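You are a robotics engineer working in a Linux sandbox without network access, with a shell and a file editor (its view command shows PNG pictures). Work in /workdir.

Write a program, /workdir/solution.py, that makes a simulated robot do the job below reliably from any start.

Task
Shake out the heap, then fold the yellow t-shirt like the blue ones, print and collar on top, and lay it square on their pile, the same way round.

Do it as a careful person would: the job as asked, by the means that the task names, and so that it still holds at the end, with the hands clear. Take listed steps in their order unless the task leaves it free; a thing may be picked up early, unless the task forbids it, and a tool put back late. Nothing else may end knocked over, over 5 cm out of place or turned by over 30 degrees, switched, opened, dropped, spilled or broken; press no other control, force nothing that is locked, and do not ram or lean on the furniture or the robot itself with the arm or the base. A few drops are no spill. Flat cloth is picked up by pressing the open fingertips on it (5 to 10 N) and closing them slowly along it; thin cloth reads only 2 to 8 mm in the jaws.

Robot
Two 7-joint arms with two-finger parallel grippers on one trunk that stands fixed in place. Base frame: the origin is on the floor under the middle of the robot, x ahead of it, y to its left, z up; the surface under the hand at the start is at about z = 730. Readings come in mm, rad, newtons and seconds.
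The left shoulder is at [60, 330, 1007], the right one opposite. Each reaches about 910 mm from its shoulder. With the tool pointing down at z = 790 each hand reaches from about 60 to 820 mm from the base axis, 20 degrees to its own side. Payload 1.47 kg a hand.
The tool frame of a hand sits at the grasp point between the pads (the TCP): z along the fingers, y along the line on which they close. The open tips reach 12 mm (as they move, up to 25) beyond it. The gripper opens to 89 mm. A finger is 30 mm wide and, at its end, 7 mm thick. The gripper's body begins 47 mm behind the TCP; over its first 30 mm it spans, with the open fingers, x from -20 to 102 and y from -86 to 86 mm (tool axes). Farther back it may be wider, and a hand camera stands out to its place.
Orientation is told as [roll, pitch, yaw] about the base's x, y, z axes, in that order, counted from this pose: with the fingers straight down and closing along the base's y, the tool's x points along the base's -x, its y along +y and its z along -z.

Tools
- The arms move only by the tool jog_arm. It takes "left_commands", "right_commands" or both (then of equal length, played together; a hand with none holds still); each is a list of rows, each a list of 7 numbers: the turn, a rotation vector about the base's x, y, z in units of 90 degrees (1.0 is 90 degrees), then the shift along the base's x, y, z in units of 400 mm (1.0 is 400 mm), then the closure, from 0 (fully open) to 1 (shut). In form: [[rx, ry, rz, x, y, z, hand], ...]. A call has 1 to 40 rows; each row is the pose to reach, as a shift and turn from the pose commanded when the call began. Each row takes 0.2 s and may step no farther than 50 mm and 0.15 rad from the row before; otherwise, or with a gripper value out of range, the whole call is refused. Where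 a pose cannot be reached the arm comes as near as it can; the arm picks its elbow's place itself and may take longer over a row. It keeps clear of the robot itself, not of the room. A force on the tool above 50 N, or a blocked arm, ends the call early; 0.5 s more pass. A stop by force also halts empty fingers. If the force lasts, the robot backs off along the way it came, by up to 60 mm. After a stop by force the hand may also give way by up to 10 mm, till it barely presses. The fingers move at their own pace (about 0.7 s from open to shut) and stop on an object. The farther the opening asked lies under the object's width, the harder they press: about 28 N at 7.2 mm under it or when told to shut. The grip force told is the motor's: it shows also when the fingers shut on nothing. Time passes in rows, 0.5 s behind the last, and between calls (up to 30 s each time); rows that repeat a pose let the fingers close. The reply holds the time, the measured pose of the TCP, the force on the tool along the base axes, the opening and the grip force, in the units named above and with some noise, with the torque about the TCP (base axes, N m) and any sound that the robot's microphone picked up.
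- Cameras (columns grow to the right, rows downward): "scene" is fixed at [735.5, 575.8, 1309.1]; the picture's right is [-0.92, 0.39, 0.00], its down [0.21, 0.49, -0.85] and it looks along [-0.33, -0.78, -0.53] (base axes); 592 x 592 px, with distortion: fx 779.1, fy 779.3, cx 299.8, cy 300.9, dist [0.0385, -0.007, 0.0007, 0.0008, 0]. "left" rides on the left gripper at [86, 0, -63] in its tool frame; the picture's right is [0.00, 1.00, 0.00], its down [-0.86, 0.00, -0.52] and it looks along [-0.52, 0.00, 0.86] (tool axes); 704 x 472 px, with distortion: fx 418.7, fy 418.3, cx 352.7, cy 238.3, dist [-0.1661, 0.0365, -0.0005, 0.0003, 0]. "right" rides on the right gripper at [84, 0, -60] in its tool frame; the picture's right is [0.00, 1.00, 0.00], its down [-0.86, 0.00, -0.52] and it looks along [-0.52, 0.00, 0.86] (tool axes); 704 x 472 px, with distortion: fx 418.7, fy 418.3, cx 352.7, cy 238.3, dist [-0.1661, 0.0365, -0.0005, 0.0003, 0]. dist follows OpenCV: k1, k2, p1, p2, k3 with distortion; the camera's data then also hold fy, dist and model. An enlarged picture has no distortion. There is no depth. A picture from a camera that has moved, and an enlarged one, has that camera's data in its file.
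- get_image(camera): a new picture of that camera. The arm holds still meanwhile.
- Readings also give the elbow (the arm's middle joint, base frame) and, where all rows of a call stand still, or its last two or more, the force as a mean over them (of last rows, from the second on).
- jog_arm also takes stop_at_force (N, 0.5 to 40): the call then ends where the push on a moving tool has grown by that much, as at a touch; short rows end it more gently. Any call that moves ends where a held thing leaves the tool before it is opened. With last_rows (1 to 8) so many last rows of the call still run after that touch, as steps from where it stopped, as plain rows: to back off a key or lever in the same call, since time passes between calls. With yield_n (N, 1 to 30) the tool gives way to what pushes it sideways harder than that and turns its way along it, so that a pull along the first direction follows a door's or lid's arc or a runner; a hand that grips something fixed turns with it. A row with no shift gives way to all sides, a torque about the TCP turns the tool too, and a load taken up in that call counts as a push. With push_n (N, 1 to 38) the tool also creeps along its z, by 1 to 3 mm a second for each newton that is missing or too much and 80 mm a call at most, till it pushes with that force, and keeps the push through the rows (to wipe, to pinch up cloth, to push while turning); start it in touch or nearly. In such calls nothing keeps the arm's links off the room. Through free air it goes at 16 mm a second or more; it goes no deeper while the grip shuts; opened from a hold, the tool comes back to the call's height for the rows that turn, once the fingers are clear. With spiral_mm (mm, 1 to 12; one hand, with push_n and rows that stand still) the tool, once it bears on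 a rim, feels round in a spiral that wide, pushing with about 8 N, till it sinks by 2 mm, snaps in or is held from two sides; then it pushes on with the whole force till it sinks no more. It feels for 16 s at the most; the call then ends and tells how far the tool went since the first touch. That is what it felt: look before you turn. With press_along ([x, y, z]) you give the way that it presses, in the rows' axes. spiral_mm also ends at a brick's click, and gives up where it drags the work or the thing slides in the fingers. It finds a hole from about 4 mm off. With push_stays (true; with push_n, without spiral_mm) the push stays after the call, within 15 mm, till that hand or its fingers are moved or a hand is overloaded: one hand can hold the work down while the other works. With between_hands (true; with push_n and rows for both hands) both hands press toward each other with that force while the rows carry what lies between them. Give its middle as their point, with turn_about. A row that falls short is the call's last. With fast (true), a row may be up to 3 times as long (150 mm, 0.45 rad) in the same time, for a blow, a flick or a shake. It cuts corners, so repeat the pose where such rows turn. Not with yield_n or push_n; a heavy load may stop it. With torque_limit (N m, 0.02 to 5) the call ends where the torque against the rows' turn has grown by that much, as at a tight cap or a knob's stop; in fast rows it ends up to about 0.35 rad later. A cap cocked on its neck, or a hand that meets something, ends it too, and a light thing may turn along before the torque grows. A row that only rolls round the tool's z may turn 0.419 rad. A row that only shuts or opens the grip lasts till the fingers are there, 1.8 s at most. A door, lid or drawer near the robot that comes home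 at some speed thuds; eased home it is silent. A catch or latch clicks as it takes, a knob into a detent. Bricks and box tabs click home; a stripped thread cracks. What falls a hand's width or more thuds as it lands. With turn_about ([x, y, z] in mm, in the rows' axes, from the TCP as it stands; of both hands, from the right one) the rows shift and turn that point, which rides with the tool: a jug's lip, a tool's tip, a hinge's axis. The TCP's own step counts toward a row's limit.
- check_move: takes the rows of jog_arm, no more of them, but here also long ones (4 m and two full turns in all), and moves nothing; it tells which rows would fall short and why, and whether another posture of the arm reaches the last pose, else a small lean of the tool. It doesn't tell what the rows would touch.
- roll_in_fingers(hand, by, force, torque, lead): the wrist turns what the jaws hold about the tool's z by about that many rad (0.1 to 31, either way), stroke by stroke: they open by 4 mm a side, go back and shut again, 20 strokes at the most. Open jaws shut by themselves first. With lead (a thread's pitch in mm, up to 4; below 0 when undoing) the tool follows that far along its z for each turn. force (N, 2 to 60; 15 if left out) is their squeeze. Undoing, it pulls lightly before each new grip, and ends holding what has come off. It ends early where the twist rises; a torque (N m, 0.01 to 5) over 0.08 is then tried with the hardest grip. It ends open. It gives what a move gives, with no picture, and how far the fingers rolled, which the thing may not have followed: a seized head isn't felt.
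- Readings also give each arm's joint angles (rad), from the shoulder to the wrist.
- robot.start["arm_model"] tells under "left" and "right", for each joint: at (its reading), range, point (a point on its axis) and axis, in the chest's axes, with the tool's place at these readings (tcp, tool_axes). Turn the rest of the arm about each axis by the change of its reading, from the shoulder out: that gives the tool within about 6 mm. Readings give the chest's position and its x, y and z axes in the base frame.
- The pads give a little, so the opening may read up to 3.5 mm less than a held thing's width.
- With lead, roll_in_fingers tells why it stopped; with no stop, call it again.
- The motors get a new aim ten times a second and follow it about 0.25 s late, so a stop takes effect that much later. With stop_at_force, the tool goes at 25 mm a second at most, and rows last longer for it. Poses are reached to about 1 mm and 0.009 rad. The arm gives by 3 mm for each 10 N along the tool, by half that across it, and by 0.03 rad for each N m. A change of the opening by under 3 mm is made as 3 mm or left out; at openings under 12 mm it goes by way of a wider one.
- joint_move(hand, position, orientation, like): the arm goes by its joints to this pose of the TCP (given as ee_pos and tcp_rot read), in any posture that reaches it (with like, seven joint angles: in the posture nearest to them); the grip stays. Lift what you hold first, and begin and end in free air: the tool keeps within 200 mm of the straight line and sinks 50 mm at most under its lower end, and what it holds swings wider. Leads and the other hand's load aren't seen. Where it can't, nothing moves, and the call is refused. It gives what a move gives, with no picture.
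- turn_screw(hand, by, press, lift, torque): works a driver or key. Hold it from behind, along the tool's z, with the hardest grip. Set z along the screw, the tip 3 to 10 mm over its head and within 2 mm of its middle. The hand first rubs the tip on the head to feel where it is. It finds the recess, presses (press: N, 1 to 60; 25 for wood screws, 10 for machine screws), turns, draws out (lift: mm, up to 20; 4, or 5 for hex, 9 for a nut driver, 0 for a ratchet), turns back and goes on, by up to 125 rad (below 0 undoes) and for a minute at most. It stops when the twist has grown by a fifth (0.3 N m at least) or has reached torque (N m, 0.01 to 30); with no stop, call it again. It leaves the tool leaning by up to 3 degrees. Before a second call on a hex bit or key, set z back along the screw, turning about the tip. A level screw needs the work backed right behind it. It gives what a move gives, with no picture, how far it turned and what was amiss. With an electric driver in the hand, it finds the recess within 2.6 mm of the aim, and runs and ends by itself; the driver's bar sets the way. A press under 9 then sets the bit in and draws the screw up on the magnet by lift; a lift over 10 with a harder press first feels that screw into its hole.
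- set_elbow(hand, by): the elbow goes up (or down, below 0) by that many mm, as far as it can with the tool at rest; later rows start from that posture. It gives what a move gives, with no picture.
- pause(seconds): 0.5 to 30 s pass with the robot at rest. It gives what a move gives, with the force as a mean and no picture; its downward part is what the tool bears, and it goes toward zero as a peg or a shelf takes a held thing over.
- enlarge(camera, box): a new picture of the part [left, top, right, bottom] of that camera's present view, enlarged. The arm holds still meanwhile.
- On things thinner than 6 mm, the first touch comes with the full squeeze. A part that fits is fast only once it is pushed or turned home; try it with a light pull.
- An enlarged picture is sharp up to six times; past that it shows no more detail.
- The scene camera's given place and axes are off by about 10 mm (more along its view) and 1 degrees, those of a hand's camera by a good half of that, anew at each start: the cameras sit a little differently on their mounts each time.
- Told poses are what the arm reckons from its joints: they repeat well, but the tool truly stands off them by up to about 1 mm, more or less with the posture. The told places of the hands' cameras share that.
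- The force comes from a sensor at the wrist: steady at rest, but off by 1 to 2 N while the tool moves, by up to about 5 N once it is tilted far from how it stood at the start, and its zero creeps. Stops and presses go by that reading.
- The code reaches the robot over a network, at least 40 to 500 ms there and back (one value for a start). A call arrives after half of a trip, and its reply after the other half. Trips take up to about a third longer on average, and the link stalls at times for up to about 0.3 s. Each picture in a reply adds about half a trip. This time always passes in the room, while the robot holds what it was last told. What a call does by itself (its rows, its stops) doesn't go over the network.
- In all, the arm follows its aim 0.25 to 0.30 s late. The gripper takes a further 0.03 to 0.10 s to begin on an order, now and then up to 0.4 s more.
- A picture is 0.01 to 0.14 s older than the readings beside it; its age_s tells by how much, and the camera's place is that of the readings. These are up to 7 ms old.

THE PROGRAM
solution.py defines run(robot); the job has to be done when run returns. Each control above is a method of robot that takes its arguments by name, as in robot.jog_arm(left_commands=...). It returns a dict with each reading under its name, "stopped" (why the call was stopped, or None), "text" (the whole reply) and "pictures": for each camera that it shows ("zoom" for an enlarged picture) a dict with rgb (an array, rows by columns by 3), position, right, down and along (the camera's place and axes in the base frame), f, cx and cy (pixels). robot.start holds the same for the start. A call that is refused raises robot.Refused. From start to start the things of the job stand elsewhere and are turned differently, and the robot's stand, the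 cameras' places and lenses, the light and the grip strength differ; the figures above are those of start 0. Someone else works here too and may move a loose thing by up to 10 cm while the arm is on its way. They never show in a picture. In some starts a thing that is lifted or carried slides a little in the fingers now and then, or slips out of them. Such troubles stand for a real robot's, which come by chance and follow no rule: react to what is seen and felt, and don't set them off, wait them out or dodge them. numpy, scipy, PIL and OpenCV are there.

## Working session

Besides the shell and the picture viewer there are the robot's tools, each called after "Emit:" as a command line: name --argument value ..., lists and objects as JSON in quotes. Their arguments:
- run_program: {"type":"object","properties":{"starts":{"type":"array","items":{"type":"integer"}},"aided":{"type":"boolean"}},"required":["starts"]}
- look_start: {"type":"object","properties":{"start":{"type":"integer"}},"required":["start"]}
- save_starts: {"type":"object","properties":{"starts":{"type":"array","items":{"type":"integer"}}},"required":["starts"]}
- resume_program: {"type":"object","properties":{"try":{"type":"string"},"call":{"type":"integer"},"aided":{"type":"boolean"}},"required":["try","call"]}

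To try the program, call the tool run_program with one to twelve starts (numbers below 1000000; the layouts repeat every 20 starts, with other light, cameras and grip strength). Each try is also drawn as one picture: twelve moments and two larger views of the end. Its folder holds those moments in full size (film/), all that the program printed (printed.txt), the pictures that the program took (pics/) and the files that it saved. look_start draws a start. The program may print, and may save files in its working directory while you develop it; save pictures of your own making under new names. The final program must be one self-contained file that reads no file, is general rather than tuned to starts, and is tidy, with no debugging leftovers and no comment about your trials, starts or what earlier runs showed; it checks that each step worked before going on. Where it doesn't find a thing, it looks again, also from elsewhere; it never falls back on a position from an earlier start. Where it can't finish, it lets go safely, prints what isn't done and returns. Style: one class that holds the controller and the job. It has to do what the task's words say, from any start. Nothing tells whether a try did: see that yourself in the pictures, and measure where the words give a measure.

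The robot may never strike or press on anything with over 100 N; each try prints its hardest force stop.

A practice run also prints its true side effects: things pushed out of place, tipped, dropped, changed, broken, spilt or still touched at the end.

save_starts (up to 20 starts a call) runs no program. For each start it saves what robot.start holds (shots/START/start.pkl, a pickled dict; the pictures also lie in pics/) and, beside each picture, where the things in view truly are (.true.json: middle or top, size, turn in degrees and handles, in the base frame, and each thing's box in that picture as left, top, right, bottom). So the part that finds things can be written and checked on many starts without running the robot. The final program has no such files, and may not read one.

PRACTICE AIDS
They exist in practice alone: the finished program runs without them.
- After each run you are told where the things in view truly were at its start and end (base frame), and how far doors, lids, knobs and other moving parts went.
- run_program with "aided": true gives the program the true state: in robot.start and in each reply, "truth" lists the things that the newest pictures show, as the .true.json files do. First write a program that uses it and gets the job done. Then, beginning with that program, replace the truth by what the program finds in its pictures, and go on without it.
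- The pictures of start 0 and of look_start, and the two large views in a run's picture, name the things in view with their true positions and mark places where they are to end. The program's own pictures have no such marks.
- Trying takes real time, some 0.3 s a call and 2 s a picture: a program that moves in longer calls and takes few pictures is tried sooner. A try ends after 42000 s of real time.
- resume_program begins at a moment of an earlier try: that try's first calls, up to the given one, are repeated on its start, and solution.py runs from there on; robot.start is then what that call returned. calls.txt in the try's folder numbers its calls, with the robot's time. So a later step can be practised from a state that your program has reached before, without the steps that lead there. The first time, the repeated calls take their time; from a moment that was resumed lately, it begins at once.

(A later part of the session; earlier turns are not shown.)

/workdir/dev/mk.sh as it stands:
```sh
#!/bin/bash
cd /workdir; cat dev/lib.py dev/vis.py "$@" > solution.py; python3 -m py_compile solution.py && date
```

View /workdir/v/a.png

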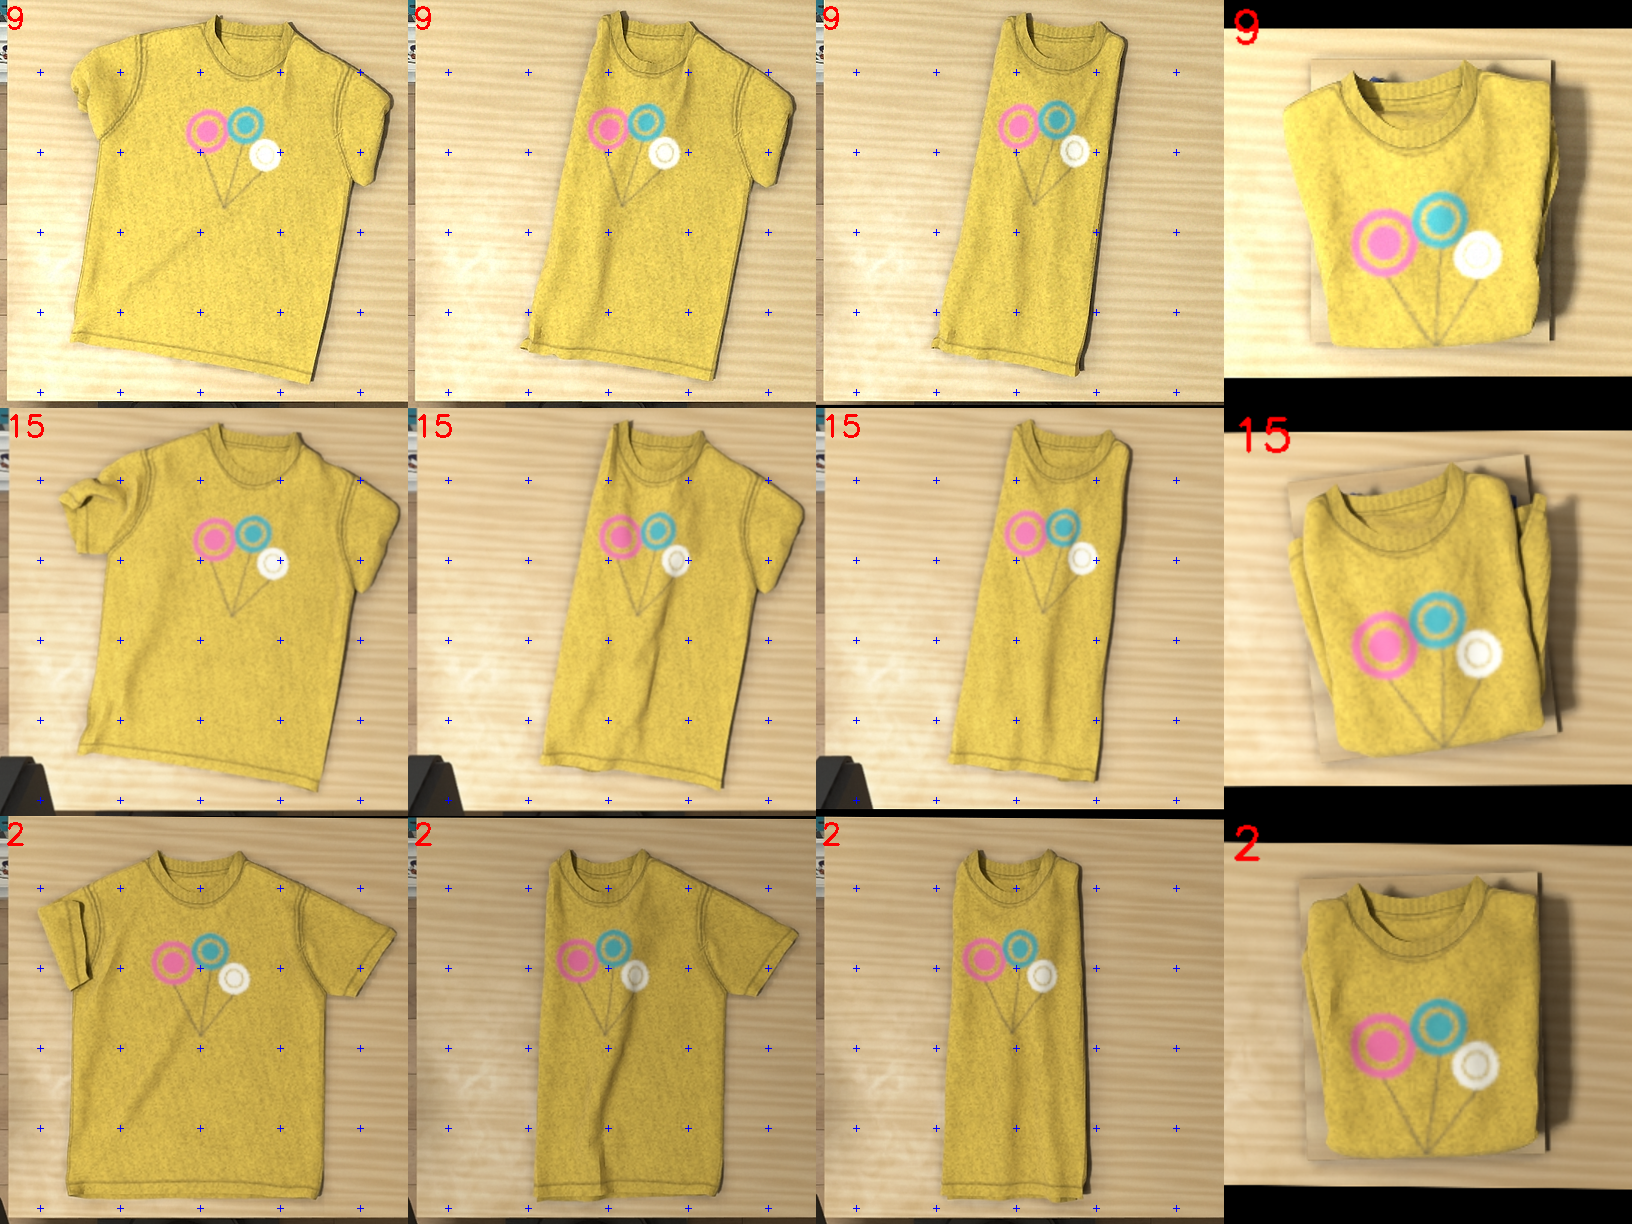

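```bash
cd /workdir; ls; ls src dev; wc -l src/*; cat src/mk.sh
```

```text
__pycache__
dev
pics
runs
shots
solution.py
src
start0
v
dev:
b_arm_013.py
c1.py
c2.py
c3.py
c4.py
c5.py
cloth.py
d_shape_015.py
dry.py
dry2.py
dry3.py
dry4.py
dry5.py
dry6.py
e1.py
e2.py
e3.py
e4.py
e_job_007.py
e_job_013.py
e_job_014.py
e_job_015.py
f1.py
f2.py
f3.py
h1.py
h10.py
h11.py
h12.py
h2.py
h3.py
h4.py
h5.py
h6.py
h7.py
h8.py
h9.py
keys.py
kin.py
lg.py
lib.py
mk.sh
mock.py
p1.py
pv.py
r.py
reach.py
show.py
st.py
t1.py
t10.py
t11.py
t12.py
t13.py
t14.py
t15.py
t16.py
t17.py
t18.py
t19.py
t2.py
t20.py
t21.py
t3.py
t4.py
t5.py
t6.py
t7.py
t8.py
t9.py
u1.py
u2.py
u3.py
vis.py

src:
a_head.py
b_arm.py
c_vision.py
d_shape.py
e_job.py
f_exp.py
mk.sh
x_board.py
x_dry.py
x_trial.py
y_dbg.py
y_keys.py
z_run.py
   63 src/a_head.py
  142 src/b_arm.py
  236 src/c_vision.py
   77 src/d_shape.py
  562 src/e_job.py
  123 src/f_exp.py
    2 src/mk.sh
   36 src/x_board.py
   40 src/x_dry.py
   66 src/x_trial.py
   31 src/y_dbg.py
    6 src/y_keys.py
    4 src/z_run.py
 1388 total
#!/bin/bash
cd /workdir/src; cat a_head.py b_arm.py c_vision.py d_shape.py e_job.py "$@" > ../solution.py; python3 -m py_compile ../solution.py && date
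```

```bash
cd /workdir/src; cat a_head.py b_arm.py c_vision.py d_shape.py
```

```text
"""Shakes out a heaped t-shirt, folds it and lays it on the pile of folded ones.

Lengths are in mm and angles in degrees, in the base frame.
A hand's pose is [x, y, z, heading, lean x, lean y]: the place of the shut fingertips, the way
that the hand's camera stands out, and the way that the fingers lean from straight down.
A place on the shirt is [u, v]: u runs from the top of the collar to the hem, v across.
"""
from itertools import combinations, permutations, takewhile
from types import SimpleNamespace

import cv2
import numpy as np
from scipy import ndimage
from scipy.interpolate import CubicHermiteSpline
from scipy.optimize import least_squares
from scipy.spatial.transform import Rotation

SIDE = {'left': 1, 'right': -1}
SHOULDER = {hand: np.array([60., 330*side, 1007]) for hand, side in SIDE.items()}
TIP = 24.           # from the TCP to the shut fingertips
WRIST = 271.        # from the fingertips to the wrist's centre
FULL_OPENING = 89.
LEAST_SPAN = 152.   # between two upright hands

MAP_CORNER = np.array([1000., 250.])    # far left corner of the overhead map
MAP_SHAPE = (640, 1120)
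PIXEL = 1.25

HALF_SHIRT = [(8, 0), (6, 30), (0, 48), (15, 60), (45, 134), (105, 247), (185, 199), (181, 158), (437, 158)]
SHIRT = np.array(HALF_SHIRT+[(u, -v) for u, v in HALF_SHIRT[:0:-1]], float)
SHIRT_LENGTH, HALF_WIDTH = HALF_SHIRT[-1]


# ---------------------------------------------------------------- plane geometry

def unit(vector):
    return np.asarray(vector, float)/max(np.linalg.norm(vector), 1e-9)


def bearing(vector):
    return np.degrees(np.arctan2(vector[1], vector[0]))


def toward(angle):
    return np.array([np.cos(np.radians(angle)), np.sin(np.radians(angle))])


def wrap(angle):
    return (angle+180) % 360-180


def distance(a, b):
    return np.linalg.norm(np.subtract(a, b), axis=-1)


def to_local(frame, points):
    """Points of the table as seen in a frame [x, y, bearing of its u axis]."""
    return (points-frame[:2])@np.array([toward(frame[2]), toward(frame[2]+90)]).T


def to_table(frame, points):
    return frame[:2]+np.asarray(points, float)@np.array([toward(frame[2]), toward(frame[2]+90)])


# ---------------------------------------------------------------- poses and reach

def pose_at(place, height, heading=0., lean=0.):
    """A pose whose fingers lean toward the heading, so that the camera is on top."""
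    return np.r_[place[:2], height, heading, lean*toward(heading)]


def shifted(pose, shift=(0, 0), rise=0.):
    return pose+np.r_[shift, rise, np.zeros(len(pose)-3)]


def opened(pose, opening):
    return np.r_[pose[:6], opening]


def turn_of(pose):
    tilt = Rotation.from_rotvec([pose[5], -pose[4], 0], degrees=True)
    return tilt*Rotation.from_euler('z', 180+pose[3], degrees=True)


def finger_way(poses):
    lean = np.radians(poses[..., 4:6])
    size = np.linalg.norm(lean, axis=-1, keepdims=True)
    return np.concatenate([lean*np.sinc(size/np.pi), -np.cos(size)], -1)


def tcp_of(pose):
    return pose[:3]-TIP*finger_way(pose)


def view_from(x, y, z, heading=0.):
    """The pose in which a hand's camera looks straight down from that point."""
    pose = pose_at([0, 0], 0, heading, 31)
    pose[:3] = np.array([x, y, z])-turn_of(pose).apply([-85, 0, 61+TIP])
    return pose


def reachable(hand, poses):
    way = finger_way(poses)
    arm = poses[..., :3]-WRIST*way-SHOULDER[hand]
    along = (arm*way).sum(-1)
    return np.hypot(np.linalg.norm(arm-along[..., None]*way, axis=-1)-76, along) < 618


def within_reach(hand, pose):
    """The pose, leaning away from the shoulder as far as is needed to reach it."""
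    arm = pose[:3]-SHOULDER[hand]
    full = unit(arm[:2])*(np.degrees(np.arctan2(np.linalg.norm(arm[:2]), -arm[2]))-20)
    trials = np.tile(pose, (26, 1))
    trials[:, 4:6] += np.linspace(0, 1, 26)[:, None]*(full-pose[4:6])
    good = reachable(hand, trials)
    return trials[good.argmax() if good.any() else -1]


def within_twist(stage):
    """The hands' poses, with their headings cut back to what the wrists can turn."""
    outward = {hand: bearing(pose[:2]-SHOULDER[hand][:2]) for hand, pose in stage.items()}
    return {hand: np.r_[pose[:3], np.clip(pose[3], outward[hand]-148, outward[hand]+148), pose[4:]]
            for hand, pose in stage.items()}


def level_poses(place, height, heading):
    """Poses, ever more leaning, in which both fingertips stand on a level surface at a place."""
    return np.array([pose_at(place+7*toward(heading)*(lean > 0), height+15*np.sin(np.radians(lean)), heading, lean)
                     for lean in range(0, 49, 6)])


def least_leaning(hand, poses):
    good = reachable(hand, poses)
    return poses[good.argmax() if good.any() else len(poses)//2]


def pinch_options(hand, place, out, height, turn=0.):
    """The poses that can pinch at a place, and their costs.

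    The fingers best close square to the direction out. The wrist keeps room for a later turn.
    """
    outward = bearing(place-SHOULDER[hand][:2])
    poses, costs = [], []
    for askew in range(-180, 180, 15):
        heading = outward+wrap(out+askew-outward)
        if abs(heading-outward) <= 135 and abs(heading+turn+20*SIDE[hand]) <= 125:
            for pose in level_poses(place, height, heading):
                poses.append(pose)
                costs.append(min(abs(askew), 180-abs(askew))+np.hypot(*pose[4:])+0.05*abs(heading-outward))
    poses = np.reshape(poses, (-1, 6))
    good = reachable(hand, poses)
    return poses[good], np.array(costs)[good]


def hands_clear(left, right):
    """For all pairs of poses, whether the grippers, their cameras and the arms stay apart."""
    bulk, arms = [], []
    for hand, poses in (('left', left), ('right', right)):
        way = finger_way(poses)
        out = at_height(toward(poses[:, 3]).T, 0)
        out -= way*(out*way).sum(1)[:, None]
        body = poses[:, :3]-85*way
        bulk.append(np.stack([body, body-90*way, body+85*out/np.linalg.norm(out, axis=1)[:, None]], 1))
        wrist = (poses[:, :3]-WRIST*way)[:, None, :2]
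        arms.append(wrist+np.linspace(0, 0.7, 6)[:, None]*(SHOULDER[hand][:2]-wrist))
    radii = np.array([72, 55, 35])
    apart = distance(bulk[0][:, None, :, None], bulk[1][None, :, None]) > radii[:, None]+radii
    return apart.all((2, 3)) & (distance(arms[0][:, None, :, None], arms[1][None, :, None]) > 140).all((2, 3))


def pinch_pair(first, second, height, favour=0.):
    """The best poses for pinching two (place, out) holds, one with each hand, or None.

    The hands will afterwards be turned to stand upright, side by side.
    Favour is the cost of not taking the first hold with the left hand.
    """
    best, least = None, np.inf
    for left, right, extra in ((first, second, 0), (second, first, favour)):
        turn, span = wrap(90-bearing(left[0]-right[0])), max(distance(left[0], right[0])-20, LEAST_SPAN)
        (lefts, left_costs), (rights, right_costs) = (
            pinch_options(hand, *hold, height, turn) for hand, hold in (('left', left), ('right', right)))
        if abs(turn) <= 115 and len(lefts) and len(rights):
            upright = [np.array([pose_at([500, side*span/2], height, heading+turn) for heading in poses[:, 3]])
                       for side, poses in ((1, lefts), (-1, rights))]
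            costs = left_costs[:, None]+right_costs+0.2*abs(turn)+extra
            costs[~(hands_clear(lefts, rights) & hands_clear(*upright))] = np.inf
            i, j = np.unravel_index(costs.argmin(), costs.shape)
            if costs[i, j] < least:
                best, least = {'left': lefts[i], 'right': rights[j]}, costs[i, j]
    return best


def abreast(headings, frame, height, span, lean=0., inward=0.):
    """Poses for two hands that stand on either side of a frame, leaning along it and toward each other."""
    return {hand: np.r_[to_table(frame, [0, side*span/2]), height, frame[2]+headings[hand],
                        lean*toward(frame[2])-side*inward*toward(frame[2]+90)] for hand, side in SIDE.items()}


def in_turn(*stages):
    """Each hand's waypoints, from stages that give a pose for every hand."""
    return {hand: [stage[hand] for stage in stages] for hand in stages[0]}


def moved_along(frame, length):
    return np.r_[to_table(frame, [length, 0]), frame[2]]

# ---------------------------------------------------------------- cameras

def camera_axes(picture):
    return np.array([picture['right'], picture['down'], picture['along']], float)


def remount(picture, error):
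    """The picture with its camera shifted and turned by a mounting error (camera axes)."""
    axes = camera_axes(picture)
    right, down, along = Rotation.from_rotvec(error[3:]).as_matrix().T@axes
    return {**picture, 'position': picture['position']+error[:3]@axes, 'right': right, 'down': down, 'along': along}


def project(picture, points):
    local = (np.asarray(points, float)-picture['position'])@camera_axes(picture).T
    depth = np.maximum(local[..., 2], 1e-3)
    x, y = local[..., 0]/depth, local[..., 1]/depth
    k1, k2, p1, p2, k3 = picture.get('dist', [0]*5)
    r2 = np.minimum(x*x+y*y, 4)
    gain = 1+r2*(k1+r2*(k2+r2*k3))
    column = picture['f']*(x*gain+2*p1*x*y+p2*(r2+2*x*x))+picture['cx']
    row = picture.get('fy', picture['f'])*(y*gain+p1*(r2+2*y*y)+2*p2*x*y)+picture['cy']
    return np.where((r2 < 4)[..., None], np.stack([column, row], -1), -1e4)


def on_plane(picture, rays, height):
    """Where rays, given in the camera's axes, meet a level plane."""
    ways = rays@camera_axes(picture)
    return picture['position'][:2]+ways[:, :2]*(height-picture['position'][2])/ways[:, 2:]


def map_to_table(cells):
    """From [row, column] of the overhead map to [x, y]."""
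    return MAP_CORNER-np.asarray(cells, float)*PIXEL


def at_height(points, height):
    return np.concatenate([points, np.full(np.shape(points)[:-1]+(1,), height)], -1)


def overhead(picture, height):
    """The picture redrawn as a map of a level plane."""
    grid = map_to_table(np.moveaxis(np.indices(np.array(MAP_SHAPE)//8+1)*8, 0, -1))
    coarse = project(picture, at_height(grid, height)).astype(np.float32)
    rows, columns = np.indices(MAP_SHAPE, np.float32)/8
    source = cv2.remap(coarse, columns, rows, cv2.INTER_LINEAR)
    return cv2.remap(picture['rgb'], source, None, cv2.INTER_CUBIC)


def sample(image, points):
    """The values of an overhead map at points of the table."""
    cells = np.moveaxis((MAP_CORNER-points)/PIXEL, -1, 0)
    return ndimage.map_coordinates(image, cells, order=1, mode='nearest')


def matching_rays(pictures, table):
    """For each pair of pictures, the rays to the spots that both show."""
    sift = cv2.SIFT_create(contrastThreshold=0.015, edgeThreshold=8)
    found = []
    for picture in pictures:
        top = overhead(picture, table+30)
        lit = (cv2.blur(top.max(2), (5, 5)) > 45).astype(np.uint8)
        lit[map_to_table(np.arange(MAP_SHAPE[0])[:, None])[:, 0] < 300] = 0
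        spots, looks = sift.detectAndCompute(cv2.cvtColor(top, cv2.COLOR_RGB2GRAY), lit)
        places = map_to_table(np.reshape([spot.pt[::-1] for spot in spots], (-1, 2)))
        found.append((places, (at_height(places, table+30)-picture['position'])@camera_axes(picture).T, looks))
    pairs = []
    for i, j in combinations(range(len(pictures)), 2):
        (places_i, rays_i, looks_i), (places_j, rays_j, looks_j) = found[i], found[j]
        if min(len(places_i), len(places_j)) < 4:
            continue
        near = (distance(places_i[:, None], places_j[None]) < 70).astype(np.uint8)
        hits = np.array([(m[0].queryIdx, m[0].trainIdx)
                         for m in cv2.BFMatcher().knnMatch(looks_i, looks_j, 2, mask=near)
                         if len(m) == 2 and m[0].distance < min(0.65*m[1].distance, 220)])
        if len(hits) > 3:
            pairs.append((i, j, rays_i[hits[:, 0]], rays_j[hits[:, 1]]))
    return pairs


def mounting_error(pictures, table):
    """How a hand's camera sits off its told place, from overlapping pictures of the table."""
    pairs = matching_rays(pictures, table)
    if not pairs:
        return np.zeros(6)
    spread = np.array([5, 5, 0, .01, .01, .01])     # the shift along the view follows from the table's height

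    def misses(guess):
        cameras = [remount(picture, guess*spread) for picture in pictures]
        gaps = [0.7*guess]
        for i, j, rays_i, rays_j in pairs:
            across = np.cross(rays_i@camera_axes(cameras[i]), rays_j@camera_axes(cameras[j]))
            gaps.append(across@(cameras[i]['position']-cameras[j]['position'])/np.linalg.norm(across, axis=1))
        return np.concatenate(gaps)

    guess = np.zeros(6)
    for scale in (6, 2, 0.8):
        guess = least_squares(misses, guess, bounds=(-4, 4), loss='cauchy', f_scale=scale).x
    error = guess*spread
    cameras = [remount(picture, error) for picture in pictures]
    rises = []
    for i, j, rays_i, rays_j in pairs:
        rise, miss = crossing_height(cameras[i], rays_i, cameras[j], rays_j, table)
        rises += list(rise[(miss < 2) & (np.abs(rise) < 22)])
    if len(rises) > 20:
        error[2] += np.median(rises)
    return error


def crossing_height(first, first_rays, second, second_rays, level):
    """How far above a level the rays of two cameras cross, and by how much they miss each other."""
    gap, raised = (on_plane(first, first_rays, z)-on_plane(second, second_rays, z) for z in (level, level+1))
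    slope = raised-gap
    rise = -(gap*slope).sum(1)/(slope*slope).sum(1)
    return rise, np.linalg.norm(gap+rise[:, None]*slope, axis=1)


# ---------------------------------------------------------------- finding cloth

def disc(radius):
    size = 2*round(radius/PIXEL)+1
    return cv2.getStructuringElement(cv2.MORPH_ELLIPSE, (size, size))


def table_colour(top):
    return np.median(top[::4, ::4][top[::4, ::4].max(2) > 80], axis=0)


def colour_masks(image, wood):
    """The yellow, blue, pink and teal parts of a picture, judged against the table's colour."""
    smooth = cv2.GaussianBlur(image.astype(np.float32), (0, 0), 0.8)+1
    red, green, blue = np.moveaxis(smooth/(wood/wood.max()).astype(np.float32), -1, 0)
    lit = smooth.max(2) > 30
    paleness = blue/np.minimum(red, green)
    sure = lit & (paleness < 0.6) & (green > 0.75*red)
    limit = (1+np.median(paleness[sure]))/2 if sure.any() else 0
    return SimpleNamespace(
        yellow=lit & (paleness < limit) & (green > 0.7*red),
        blue=lit & (blue > 1.7*red) & (blue > 1.6*green),
        pink=lit & (green < 0.72*red) & (blue > 1.25*green),
        teal=lit & (green > 1.35*red) & (blue < 1.6*green))


def find_cloth(top, wood, colour):
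    """The largest patch of cloth of that colour in an overhead map, or None."""
    masks = colour_masks(top, wood)
    cloth = cv2.morphologyEx(getattr(masks, colour).astype(np.uint8), cv2.MORPH_OPEN, disc(1.5))
    printed = (masks.pink | masks.teal) & (cv2.dilate(cloth, np.ones((31, 31), np.uint8)) > 0)
    cloth = cv2.morphologyEx(cloth | printed, cv2.MORPH_CLOSE, disc(3))
    outlines = cv2.findContours(cloth, cv2.RETR_EXTERNAL, cv2.CHAIN_APPROX_NONE)[0]
    outline = max(outlines, key=cv2.contourArea, default=None)
    if outline is None or cv2.contourArea(outline)*PIXEL**2 < 8000:
        return None
    mask = cv2.drawContours(np.zeros_like(cloth), [outline], 0, 1, cv2.FILLED)
    edge = even_loop(map_to_table(outline[:, 0, ::-1]))
    along = np.roll(edge, -4, 0)-np.roll(edge, 4, 0)
    inward = np.c_[-along[:, 1], along[:, 0]]/np.maximum(np.linalg.norm(along, axis=1), 1e-6)[:, None]
    shade = np.log(top[..., :2].sum(2, dtype=np.float32)+10)
    return SimpleNamespace(
        top=top, mask=mask, edge=edge, inward=inward, area=mask.sum()*PIXEL**2,
        points=map_to_table(np.argwhere(mask[::2, ::2])*2),
        pink=map_to_table(np.argwhere(masks.pink & (mask > 0))),
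        printed=map_to_table(np.argwhere(printed & (mask > 0))),
        lines=cv2.GaussianBlur(shade, (0, 0), 3.5/PIXEL)-cv2.GaussianBlur(shade, (0, 0), 1.2/PIXEL))


def even_loop(points):
    """A closed outline, smoothed, running anticlockwise in steps of 2 mm."""
    if cv2.contourArea(points.astype(np.float32), True) < 0:
        points = points[::-1]
    points = ndimage.gaussian_filter1d(points, 1.5, axis=0, mode='wrap')
    points = np.r_[points, points[:1]]
    run = np.r_[0, np.cumsum(distance(points[1:], points[:-1]))]
    steps = np.arange(0, run[-1], 2)
    return np.stack([np.interp(steps, run, column) for column in points.T], -1)


def find_corners(cloth):
    """The outline's corners: their place, their way out and how much of a circle round them is cloth."""
    kernel = disc(30).astype(np.float32)
    fill = sample(cv2.filter2D(cloth.mask.astype(np.float32), -1, kernel/kernel.sum()), cloth.edge)
    corners = []
    for i in np.flatnonzero((fill == ndimage.minimum_filter1d(fill, 25, mode='wrap')) & (fill < 0.41)):
        tip = cloth.edge[i]
        out = tip-cloth.points[distance(cloth.points, tip) < 45].mean(0)
        corners.append(SimpleNamespace(index=i, tip=tip, out=bearing(out), fill=fill[i]))
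    return corners


def find_stitching(cloth):
    """For each point of the outline, whether a hem's line of stitches runs just inside it."""
    depths = np.arange(9, 19)
    darkness = sample(cloth.lines, cloth.edge[:, None]+cloth.inward[:, None]*depths[:, None])
    return ndimage.uniform_filter1d(darkness, 9, axis=0, mode='wrap').max(1) > 0.028


def find_hem(cloth, corners):
    """The numbers of the two corners between which the whole hem is seen to run, or None."""
    stitched = find_stitching(cloth)
    hem, best = None, 0.65
    for i, j in permutations(range(len(corners)), 2):
        first, last = corners[i], corners[j]
        part = (first.index+np.arange((last.index-first.index) % len(cloth.edge))) % len(cloth.edge)
        length = distance(first.tip, last.tip)
        bow = np.abs(to_local(np.r_[first.tip, bearing(last.tip-first.tip)], cloth.edge[part])[:, 1]).max()
        if 250 < length < 345 and bow < 6+0.07*length and stitched[part[5:-5]].mean() > best:
            hem, best = {i, j}, stitched[part[5:-5]].mean()
    return hem


def fit_shirt(cloth):
    """The frame in which the pattern of a flat shirt best fits the outline."""
    margin = np.array([200, 400])
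    drawing = cv2.polylines(np.ones((850, 800), np.uint8), [np.int32(SHIRT+margin)[:, ::-1].copy()], True, 0)
    gaps = cv2.distanceTransform(drawing, cv2.DIST_L2, 5)
    edge = cloth.edge[::3]

    def misses(frame):
        return ndimage.map_coordinates(gaps, (to_local(frame, edge)+margin).T, order=1, mode='nearest')

    guesses = [np.r_[cloth.points.mean(0)-205*toward(angle), angle] for angle in range(0, 360, 10)]
    fits = []
    for frame in sorted(guesses, key=lambda frame: np.minimum(misses(frame), 40).mean())[:4]:
        for scale in (15, 4):
            fit = least_squares(misses, frame, loss='cauchy', f_scale=scale, x_scale=[1, 1, .2], max_nfev=25)
            frame = fit.x
        fits.append(fit)
    return min(fits, key=lambda fit: fit.cost).x


def extents(points, axis, stations):
    """How far the points reach, both ways, along one axis at given stations of the other."""
    reach = [points[np.abs(points[:, 1-axis]-station) < 3, axis] for station in stations]
    return np.array([(part.min(), part.max()) if len(part) else (np.inf, -np.inf) for part in reach]).T


def hold_at(cloth, tip, inset=16):
    """Where to pinch a tip of the outline, and the way in which the tip points."""
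    out = bearing(tip-cloth.points[distance(cloth.points, tip) < 45].mean(0))
    return tip-inset*toward(out), out


def read_shirt(cloth):
    """The frame and the length of a shirt that lies flat, or None. Its sleeves and its hem may be turned in."""
    if cloth.area < 105000:
        return None
    frame = fit_shirt(cloth)
    local = to_local(frame, cloth.edge)
    across = np.array([-115, -85, -25, 0, 25, 85, 115])
    tops, _ = extents(local, 0, across)
    shoulders = np.abs(tops-np.interp(np.abs(across), *np.array(HALF_SHIRT[:6]).T[::-1]))
    _, hem = extents(local, 0, np.arange(-125, 126, 25))
    low, high = extents(local, 1, np.arange(220, 341, 30))
    sleeves = np.abs(extents(local, 1, [130]))
    flat = (shoulders.max() < 26 and hem.min() > 350 and sleeves.min() > 155
            and (high-low).min() > 270 and (high-low).max() > 294 and np.abs(np.r_[low, high]).max() < HALF_WIDTH+22)
    return SimpleNamespace(frame=frame, length=np.median(hem), shortest=hem.min()) if flat else None


def read_box(cloth, heading):
    """The rectangle that a folded thing fills. Its frame lies in its middle, u near the heading."""
    angle = cv2.minAreaRect(cloth.edge.astype(np.float32))[2]
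    frame = np.r_[cloth.points.mean(0), heading+(angle-heading+45) % 90-45]
    for _ in range(2):
        local = to_local(frame, cloth.edge)
        stations = [np.linspace(*np.percentile(to_local(frame, cloth.points)[:, axis], [12, 88]), 12) for axis in (0, 1)]
        sides, ends = extents(local, 1, stations[0]), extents(local, 0, stations[1])
        limits = np.array([np.median(ends, axis=1), np.median(sides, axis=1)])
        slope = np.median([(side[6:]-side[:6])/(stations[0][6]-stations[0][0]) for side in sides])
        frame = np.r_[to_table(frame, limits.mean(1)), frame[2]+np.degrees(np.arctan(slope))]
    size = np.ptp(limits, axis=1)
    return SimpleNamespace(frame=frame, size=size, fill=cloth.area/size.prod(),
                           sticking_out=(np.abs(to_local(frame, cloth.edge))-size/2).max())


def read_folded(cloth, heading):
    """The rectangle of a folded shirt, with its collar's tips, and the place of the print in it."""
    box = read_box(cloth, heading)
    collar = to_local(box.frame, cloth.edge)[:, 0].max()-box.size[0]/2
    box.frame, box.size[0] = moved_along(box.frame, collar/2), box.size[0]+collar
    box.cloth, box.emblem = cloth, to_local(box.frame, cloth.pink).sum(0)/max(len(cloth.pink), 1)
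    return box


def spreading_holds(cloth, last_held, by_hem):
    """Pairs of tips by which to spread the cloth, the most promising first, as (tip, tip, whole hem).

    Best is the hem. Next best is the tip that hung lowest the last time: it is a true corner of the shirt.
    By_hem tells that the places last held were the hem's corners.
    """
    corners = find_corners(cloth)
    if len(corners) < 2:
        return []
    tips = np.array([corner.tip for corner in corners])
    merit = 0.6*distance(tips, cloth.points.mean(0))+[600*(0.4-max(corner.fill, 0.29)) for corner in corners]
    hem = find_hem(cloth, corners)
    if hem is None and cloth.area > 105000:
        gaps = distance(tips[:, None], to_table(fit_shirt(cloth), [[SHIRT_LENGTH, -HALF_WIDTH], HALF_SHIRT[-1]]))
        hem = set(gaps.argmin(0)) if gaps.min(0).max() < 85 else None
    held = np.zeros(len(tips), bool)
    if len(last_held) == 2:
        gaps = distance(tips[:, None], last_held)
        held = gaps.min(1) < 60
        depth = np.abs(to_local(np.r_[last_held[0], bearing(last_held[1]-last_held[0])], tips)[:, 1])
        merit[(depth+0.5*merit*~held).argmax()] += 150
        if by_hem and cloth.area > 85000 and gaps.min(0).max() < 60:
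            hem = set(gaps.argmin(0))
    ranked = []
    for i, j in combinations(range(len(tips)), 2):
        score = merit[i]+merit[j]+min(distance(tips[i], tips[j]), 260)+1000*({i, j} == hem)-200*(held[i] and held[j])
        ranked.append((score, tips[i], tips[j], {i, j} == hem))
    return [entry[1:] for entry in sorted(ranked, key=lambda entry: -entry[0])]
```

```bash
cd /workdir/src; sed -n 1,300p e_job.py
```

```text
# ---------------------------------------------------------------- the job

class ShirtFolder:
    """The steps of the job. A step that didn't work raises RuntimeError."""

    TABLE = 730.
    PARK = {'left': pose_at([400, 380], 1050, 70), 'right': pose_at([450, -250], 1100)}
    WORK_VIEWS = [view_from(520, -170, 1450), view_from(600, -400, 1450), view_from(500, -700, 1350)]
    HANG = 420.                             # the line over which the shirt hangs
    SHAKEN = np.array([345., -195, 0])      # where a shake leaves the held edge, and the way the cloth lies
    LAID = np.array([355., -100, -10])      # the same for the hem of the shirt that is to be folded
    FACING = {'left': 90, 'right': -90}     # headings with which the hands can work close together
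    MOST_SPREADS, MOST_FOLDS = 22, 3

    def __init__(self, robot):
        self.robot = robot
        self.state = robot.start
        self.opening = dict.fromkeys(SIDE, FULL_OPENING)
        self.mount = np.zeros(6)
        self.wood = None
        self.pile_height = self.TABLE+50
        self.pile = None                    # its rectangle, as last seen
        self.home = None                    # its first frame, while it is away from there
        self.last_held = []
        self.moves = []                     # how the cloth has been spread so far
        self.left_to_do = 'shaking out, folding and stacking the shirt'

    @staticmethod
    def require(condition, trouble):
        if not condition:
            raise RuntimeError(trouble)

    # ------------------------------------------------------------ moving

    def pose(self, hand):
        turn = Rotation.from_euler('xyz', self.state[hand+'_tcp_rot'])
        way = turn.apply([0, 0, -1])
        lean = np.degrees(np.arccos(min(-way[2], 1)))*unit(way[:2])
        tip = self.state[hand+'_ee_pos']+TIP*way
        heading = (turn_of([0, 0, 0, 0, *lean]).inv()*turn).as_rotvec(degrees=True)[2]
        outward = bearing(tip-SHOULDER[hand])
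        return np.r_[tip, outward+wrap(heading-outward), lean]

    def holds(self, hand):
        return self.opening[hand] == 0 and self.state[hand+'_gripper_width'] > 1

    def attempt(self, paths, step=45, **options):
        """Take the hands together through their waypoints: poses, with or without an opening.

        Step is the length of a row, for all waypoints or for each. True if nothing stopped the move.
        """
        count = len(next(iter(paths.values())))
        steps = np.broadcast_to(step, count)
        rows = {hand: [opened(self.pose(hand), self.opening[hand])] for hand in paths}
        for k in range(count):
            legs = {hand: (rows[hand][-1], within_reach(hand, np.r_[path[k], rows[hand][-1][6]][:7]))
                    for hand, path in paths.items()}
            parts = 1
            for start, end in legs.values():
                tilt, spin = np.radians(distance(start[4:6], end[4:6])), np.radians(end[3]-start[3])
                parts = max(parts, (distance(start[:3], end[:3])+TIP*tilt)/steps[k],
                            np.hypot(tilt, spin)/(0.0027*max(steps[k], 45)))
            for hand, (start, end) in legs.items():
                rows[hand] += [opened(row, end[6]) for row in np.linspace(start, end, int(np.ceil(parts))+1)[1:]]
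        if steps.max() > 46:
            options['fast'] = True
        return all(self.send({hand: rows[hand][first:first+40] for hand in rows}, options)
                   for first in range(1, len(rows[hand]), 40))

    def send(self, rows, options):
        commands = {}
        for hand, poses in rows.items():
            now = self.pose(hand)
            commands[hand+'_commands'] = [
                [*(turn_of(pose)*turn_of(now).inv()).as_rotvec(degrees=True)/90,
                 *(tcp_of(pose)-tcp_of(now))/400, 1-pose[6]/FULL_OPENING] for pose in poses]
        try:
            self.state = self.robot.jog_arm(**commands, **options)
        except self.robot.Refused:
            return False
        for hand, poses in rows.items():
            width = self.state[hand+'_gripper_width']
            if not self.state['stopped']:
                self.opening[hand] = poses[-1][6]
            elif width > 20 or self.opening[hand]:
                self.opening[hand] = min(width, FULL_OPENING)
        return not self.state['stopped'] and all(
            distance(self.pose(hand)[:3], poses[-1][:3]) < 20 for hand, poses in rows.items())

    def move(self, paths, step=45, **options):
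        self.require(self.attempt(paths, step, **options), 'a move was stopped')

    def carry(self, paths, step=45):
        self.move(paths, step)
        self.require(all(map(self.holds, paths)), 'the cloth slipped from the fingers')

    def unwind(self, hand):
        """Park a hand with its joints in the middle of their ranges."""
        pose = self.PARK[hand]
        try:
            self.state = self.robot.joint_move(
                hand=hand, position=list(tcp_of(pose)), orientation=list(turn_of(pose).as_euler('xyz')),
                like=[0.1, -0.3, 0, 2.0, 0, 1.3, np.radians(pose[3])])
        except self.robot.Refused:
            self.attempt({hand: [pose, pose]}, 100)

    def retire(self, right):
        """Park the left hand and take the right one, open, to a pose."""
        paths = {}
        for hand, goal in (('left', self.PARK['left']), ('right', right)):
            raised = self.pose(hand)
            raised[2] = max(raised[2], self.TABLE+170)
            aside = shifted(raised, [0, SIDE[hand]*max(150-SIDE[hand]*raised[1], 0)])
            paths[hand] = [raised, aside, opened(goal, FULL_OPENING), goal, goal]
        stopped = not self.attempt(paths, 140)
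        twisted = [hand for hand in SIDE if stopped or np.abs(self.state[hand+'_joint angles'])[[0, 2]].max() > 1.5]
        for hand in sorted(twisted, key=lambda hand: self.pose(hand)[0]):
            self.unwind(hand)
        if twisted:
            self.move({hand: path[2:] for hand, path in paths.items()}, 100)

    def pinch(self, poses, opening=32):
        """Press the open fingertips on the cloth and shut them."""
        self.move({hand: [opened(shifted(pose, rise=140), opening)]+2*[shifted(pose, rise=45)]
                   for hand, pose in poses.items()}, 120)
        self.carry({hand: [shifted(pose, rise=8), pose, pose, opened(pose, opening/2), opened(pose, 0), shifted(pose, rise=8)]
                    for hand, pose in poses.items()}, 20)

    def let_go(self, poses, opening=32):
        self.move({hand: [opened(pose, opening), shifted(pose, rise=40), shifted(pose, rise=80)] for hand, pose in poses.items()})

    def put_down(self):
        """Lay down whatever the hands still hold, and let go."""
        for hand in filter(self.holds, SIDE):
            pose = self.pose(hand)
            if pose[2] > self.TABLE+250:
                pose[:2] = self.HANG-35, np.clip(pose[1], -440, 50)
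            pose[2] = min(pose[2], self.TABLE+(15 if pose[1] > -450 and self.home is None else 90))
            self.attempt({hand: [pose, pose]}, 80)
        self.attempt({hand: [opened(self.pose(hand), 45), shifted(self.pose(hand), rise=50)] for hand in SIDE})
        self.last_held = []

    # ------------------------------------------------------------ looking

    def picture(self, box=None):
        if box is None:
            return remount(self.robot.get_image(camera='right')['pictures']['right'], self.mount)
        return remount(self.robot.enlarge(camera='right', box=box)['pictures']['zoom'], self.mount)

    def get_ready(self):
        """Free the wrists, and learn how the right hand's camera sits."""
        for hand in SIDE:
            self.unwind(hand)
        pictures = []
        for view in ((500, -620, 1150), (500, -700, 1230, -75), (500, -430, 1400), (520, -170, 1230, 65)):
            self.move({'right': 2*[view_from(*view)]}, 100)
            pictures.append(self.picture())
        self.mount = mounting_error(pictures, self.TABLE)

    def look(self, colour, height, views):
        """The cloth of that colour, seen closely from the first of the views that shows it."""
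        for view in views:
            self.retire(view)
            picture = self.picture()
            top = overhead(picture, height)
            self.wood = table_colour(top)
            cloth = find_cloth(top, self.wood, colour)
            if cloth:
                spots = project(picture, at_height(cloth.edge, height))
                last = np.tile(picture['rgb'].shape[1::-1], 2)-1
                picture = self.picture(np.clip(np.r_[spots.min(0)-20, spots.max(0)+20], 0, last).astype(int).tolist())
                cloth = find_cloth(overhead(picture, height), self.wood, colour)
            if cloth:
                cloth.picture = picture
                return cloth
        raise RuntimeError(f'no {colour} cloth is in sight')

    def look_at_work(self, thickness=5):
        return self.look('yellow', self.TABLE+thickness, self.WORK_VIEWS)

    def front_faces_away(self, middle):
        """Whether the fixed camera sees the print on the far side of the shirt that hangs at that point."""
        picture = self.robot.get_image(camera='scene')['pictures']['scene']
        masks = colour_masks(picture['rgb'], table_colour(overhead(picture, self.TABLE)))
        among_yellow = cv2.morphologyEx(masks.yellow.astype(np.uint8), cv2.MORPH_CLOSE, np.ones((61, 61), np.uint8))
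        spots = np.argwhere((masks.pink | masks.teal) & (among_yellow > 0))[:, ::-1]
        return (distance(spots, project(picture, middle)) < 120).sum() > 40

    def find_pile(self, near):
        """The pile's rectangle, with u pointing to the collar, from straight above."""
        views = [view_from(*near[:2], 1350), view_from(500, -450, 1400), view_from(600, -800, 1300)]
        middle = self.look('blue', self.pile_height, views).points.mean(0)
        cloth = self.look('blue', self.pile_height-4, [view_from(*middle-[20, 0], 1200)])
        self.require(len(cloth.pink) > 50, "the pile's print is not in sight")
        pile = max((read_box(cloth, heading) for heading in (0, 90)), key=lambda box: box.size[0])
        return read_folded(cloth, wrap(pile.frame[2]+180*(to_local(pile.frame, cloth.printed.mean(0))[0] > 0)))

    def measure_pile(self):
        """Find the pile, and its height from two views of its print."""
        above = self.find_pile([500, -700]).cloth
        aside = self.look('blue', self.pile_height-4, [view_from(*above.points.mean(0)+[-40, 160], 1200)])
        self.require(len(aside.pink) > 50, "the pile's print is not in sight")
        sights = []
        for cloth in (above, aside):
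            ray = at_height(cloth.pink.mean(0), self.pile_height-4)-cloth.picture['position']
            sights += [cloth.picture, ray[None]@camera_axes(cloth.picture).T]
        self.pile_height += crossing_height(*sights, self.pile_height-4)[0][0]
        self.pile = self.find_pile(above.points.mean(0))

    # ------------------------------------------------------------ shaking out

    def on_table(self, tip):
        return tip[0] > 285 and tip[1] < 118

    def drag_in(self, cloth):
        """Lift the cloth by one tip and draw it out along the middle of the table."""
        tips = [corner.tip for corner in sorted(find_corners(cloth), key=lambda corner: corner.fill)]
        for tip in tips+[cloth.edge[distance(cloth.edge, [500, -200]).argmin()]]:
            poses, costs = pinch_options('right', *hold_at(cloth, tip, 24), self.TABLE)
            if self.on_table(tip) and len(poses):
                self.pinch({'right': poses[costs.argmin()]}, 44)
                high, end = pose_at([560, -20], self.TABLE+570, 20, 50), pose_at([420, -400], self.TABLE+12, -70)
                self.carry({'right': [high, high, end, end]}, 100)
                self.last_held = []
                return self.let_go({'right': end})
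        raise RuntimeError('the shirt is out of reach')

    def hang_up(self, poses, middle, opening):
        """Pinch, and lift the cloth clear with the hands side by side. Gives their headings and their span."""
        self.pinch(poses, opening)
        line = poses['left'][:2]-poses['right'][:2]
        span, turn = max(np.linalg.norm(line), LEAST_SPAN), wrap(90-bearing(line))
        headings = {hand: poses[hand][3]+turn for hand in SIDE}
        frame = np.array([self.HANG, middle, 0])
        halfway = abreast(headings, (frame+np.r_[poses['right'][:2]+line/2, -turn])/2, self.TABLE+280, span)
        for hand in SIDE:
            halfway[hand][4:] = poses[hand][4:]/2
        self.carry(in_turn(halfway, abreast(headings, frame, self.TABLE+490, span, 25)), 100)
        return headings, span

    def fling(self, headings, span, end, lead_in, short=0):
        """Swing the hanging cloth out, and draw it back over the table to the end frame, or so far short of it.

        The lead-in comes first, as stages of (way ahead of the end, height, lean).
        """
        swing = lead_in+[(425, 520, 55), (375, 310, 40), (215, 100, 15)]
        stages = [abreast(headings, moved_along(end, ahead), self.TABLE+height, span, lean) for ahead, height, lean in swing]
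        stages += 2*[abreast(headings, moved_along(end, short), self.TABLE+10, span-6)]
        stages = [within_twist(stage) for stage in stages]
        self.carry(in_turn(*stages), len(swing)*[149]+[65, 65])
        self.let_go(stages[-1])
        self.last_held = [pose[:2] for pose in stages[-1].values()]

    def shake(self, poses):
        """Lift the cloth by two tips, pull it taut, shake it and fling it out."""
        middle = self.SHAKEN[1]
        headings, span = self.hang_up(poses, middle, 42)
        wide = abreast(headings, np.array([self.HANG, middle, 0]), self.TABLE+490, min(span+200, 520), 25)
        self.attempt(in_turn(wide), 10, stop_at_force=3.5)
        self.require(all(map(self.holds, SIDE)), 'the cloth slipped from the fingers')
        span = max(self.pose('left')[1]-self.pose('right')[1]-12, LEAST_SPAN)
        shaking = [(135+60*way, 500+35*way, 25) for way in (1, 1, -1, -1, 1, 1, -1)]
        self.fling(headings, span, self.SHAKEN, shaking+[(55, 490, 25)])
        return 'shaken'

    SHORT = 55

    def lay_by_hem(self, poses, cloth):
        """Lift the shirt by its hem and lay it face up: with the collar far, or else ready for a change of hands.

        Turning the shirt over curls its hem. It curls least if left slack, with the corners turned inward.
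        """
        line = poses['left'][:2]-poses['right'][:2]
        lay_ahead = (cloth.points.mean(0)-poses['right'][:2])@toward(bearing(line)-90) > 0
        headings, span = self.hang_up(poses, self.LAID[1], 32)
        self.carry(in_turn(*2*[abreast(headings, np.array([self.HANG, self.LAID[1], 0]), self.TABLE+490, 272, 25)]))
        goes_ahead = self.moves[-1] == 'turned' or self.front_faces_away([self.HANG, self.LAID[1], self.TABLE+220])
        span, room_to_smooth = np.clip(span+22, 280, 302), 0
        if goes_ahead != lay_ahead:
            headings = {hand: headings[hand]+side*(45 if lay_ahead else -45) for hand, side in SIDE.items()}
            span, room_to_smooth = 260, self.SHORT
        if goes_ahead:
            self.fling(headings, span, self.LAID, 3*[(55, 490, 25)], room_to_smooth)
            return 'laid'
        stages = []
        for y, height, turn in ((-200, 470, 30), (-300, 400, 60), (-140, 170, 75), (0, 10, 80), (0, 10, 80)):
            stages.append(within_twist(abreast(headings, np.array([520, y, turn]), self.TABLE+height, span-6)))
        self.carry(in_turn(*stages), 80)
        self.let_go(stages[-1])
        self.last_held = [pose[:2] for pose in stages[-1].values()]
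        return 'turned'

    SWEEP = [(-65, -1, 200, 0), (-15, -1, 200, 0), (10, 12, 200, -4), (55, 3, 200, -12)]

    def smooth_hem(self, shirt):
        """Turn a hem that has curled up back down, with the open fingertips just clear of the flat cloth."""
        stages = []
        for past, height, span, lean in self.SWEEP:
            frame = np.r_[to_table(shirt.frame, [shirt.length+past, 0]), wrap(shirt.frame[2]-180)]
```

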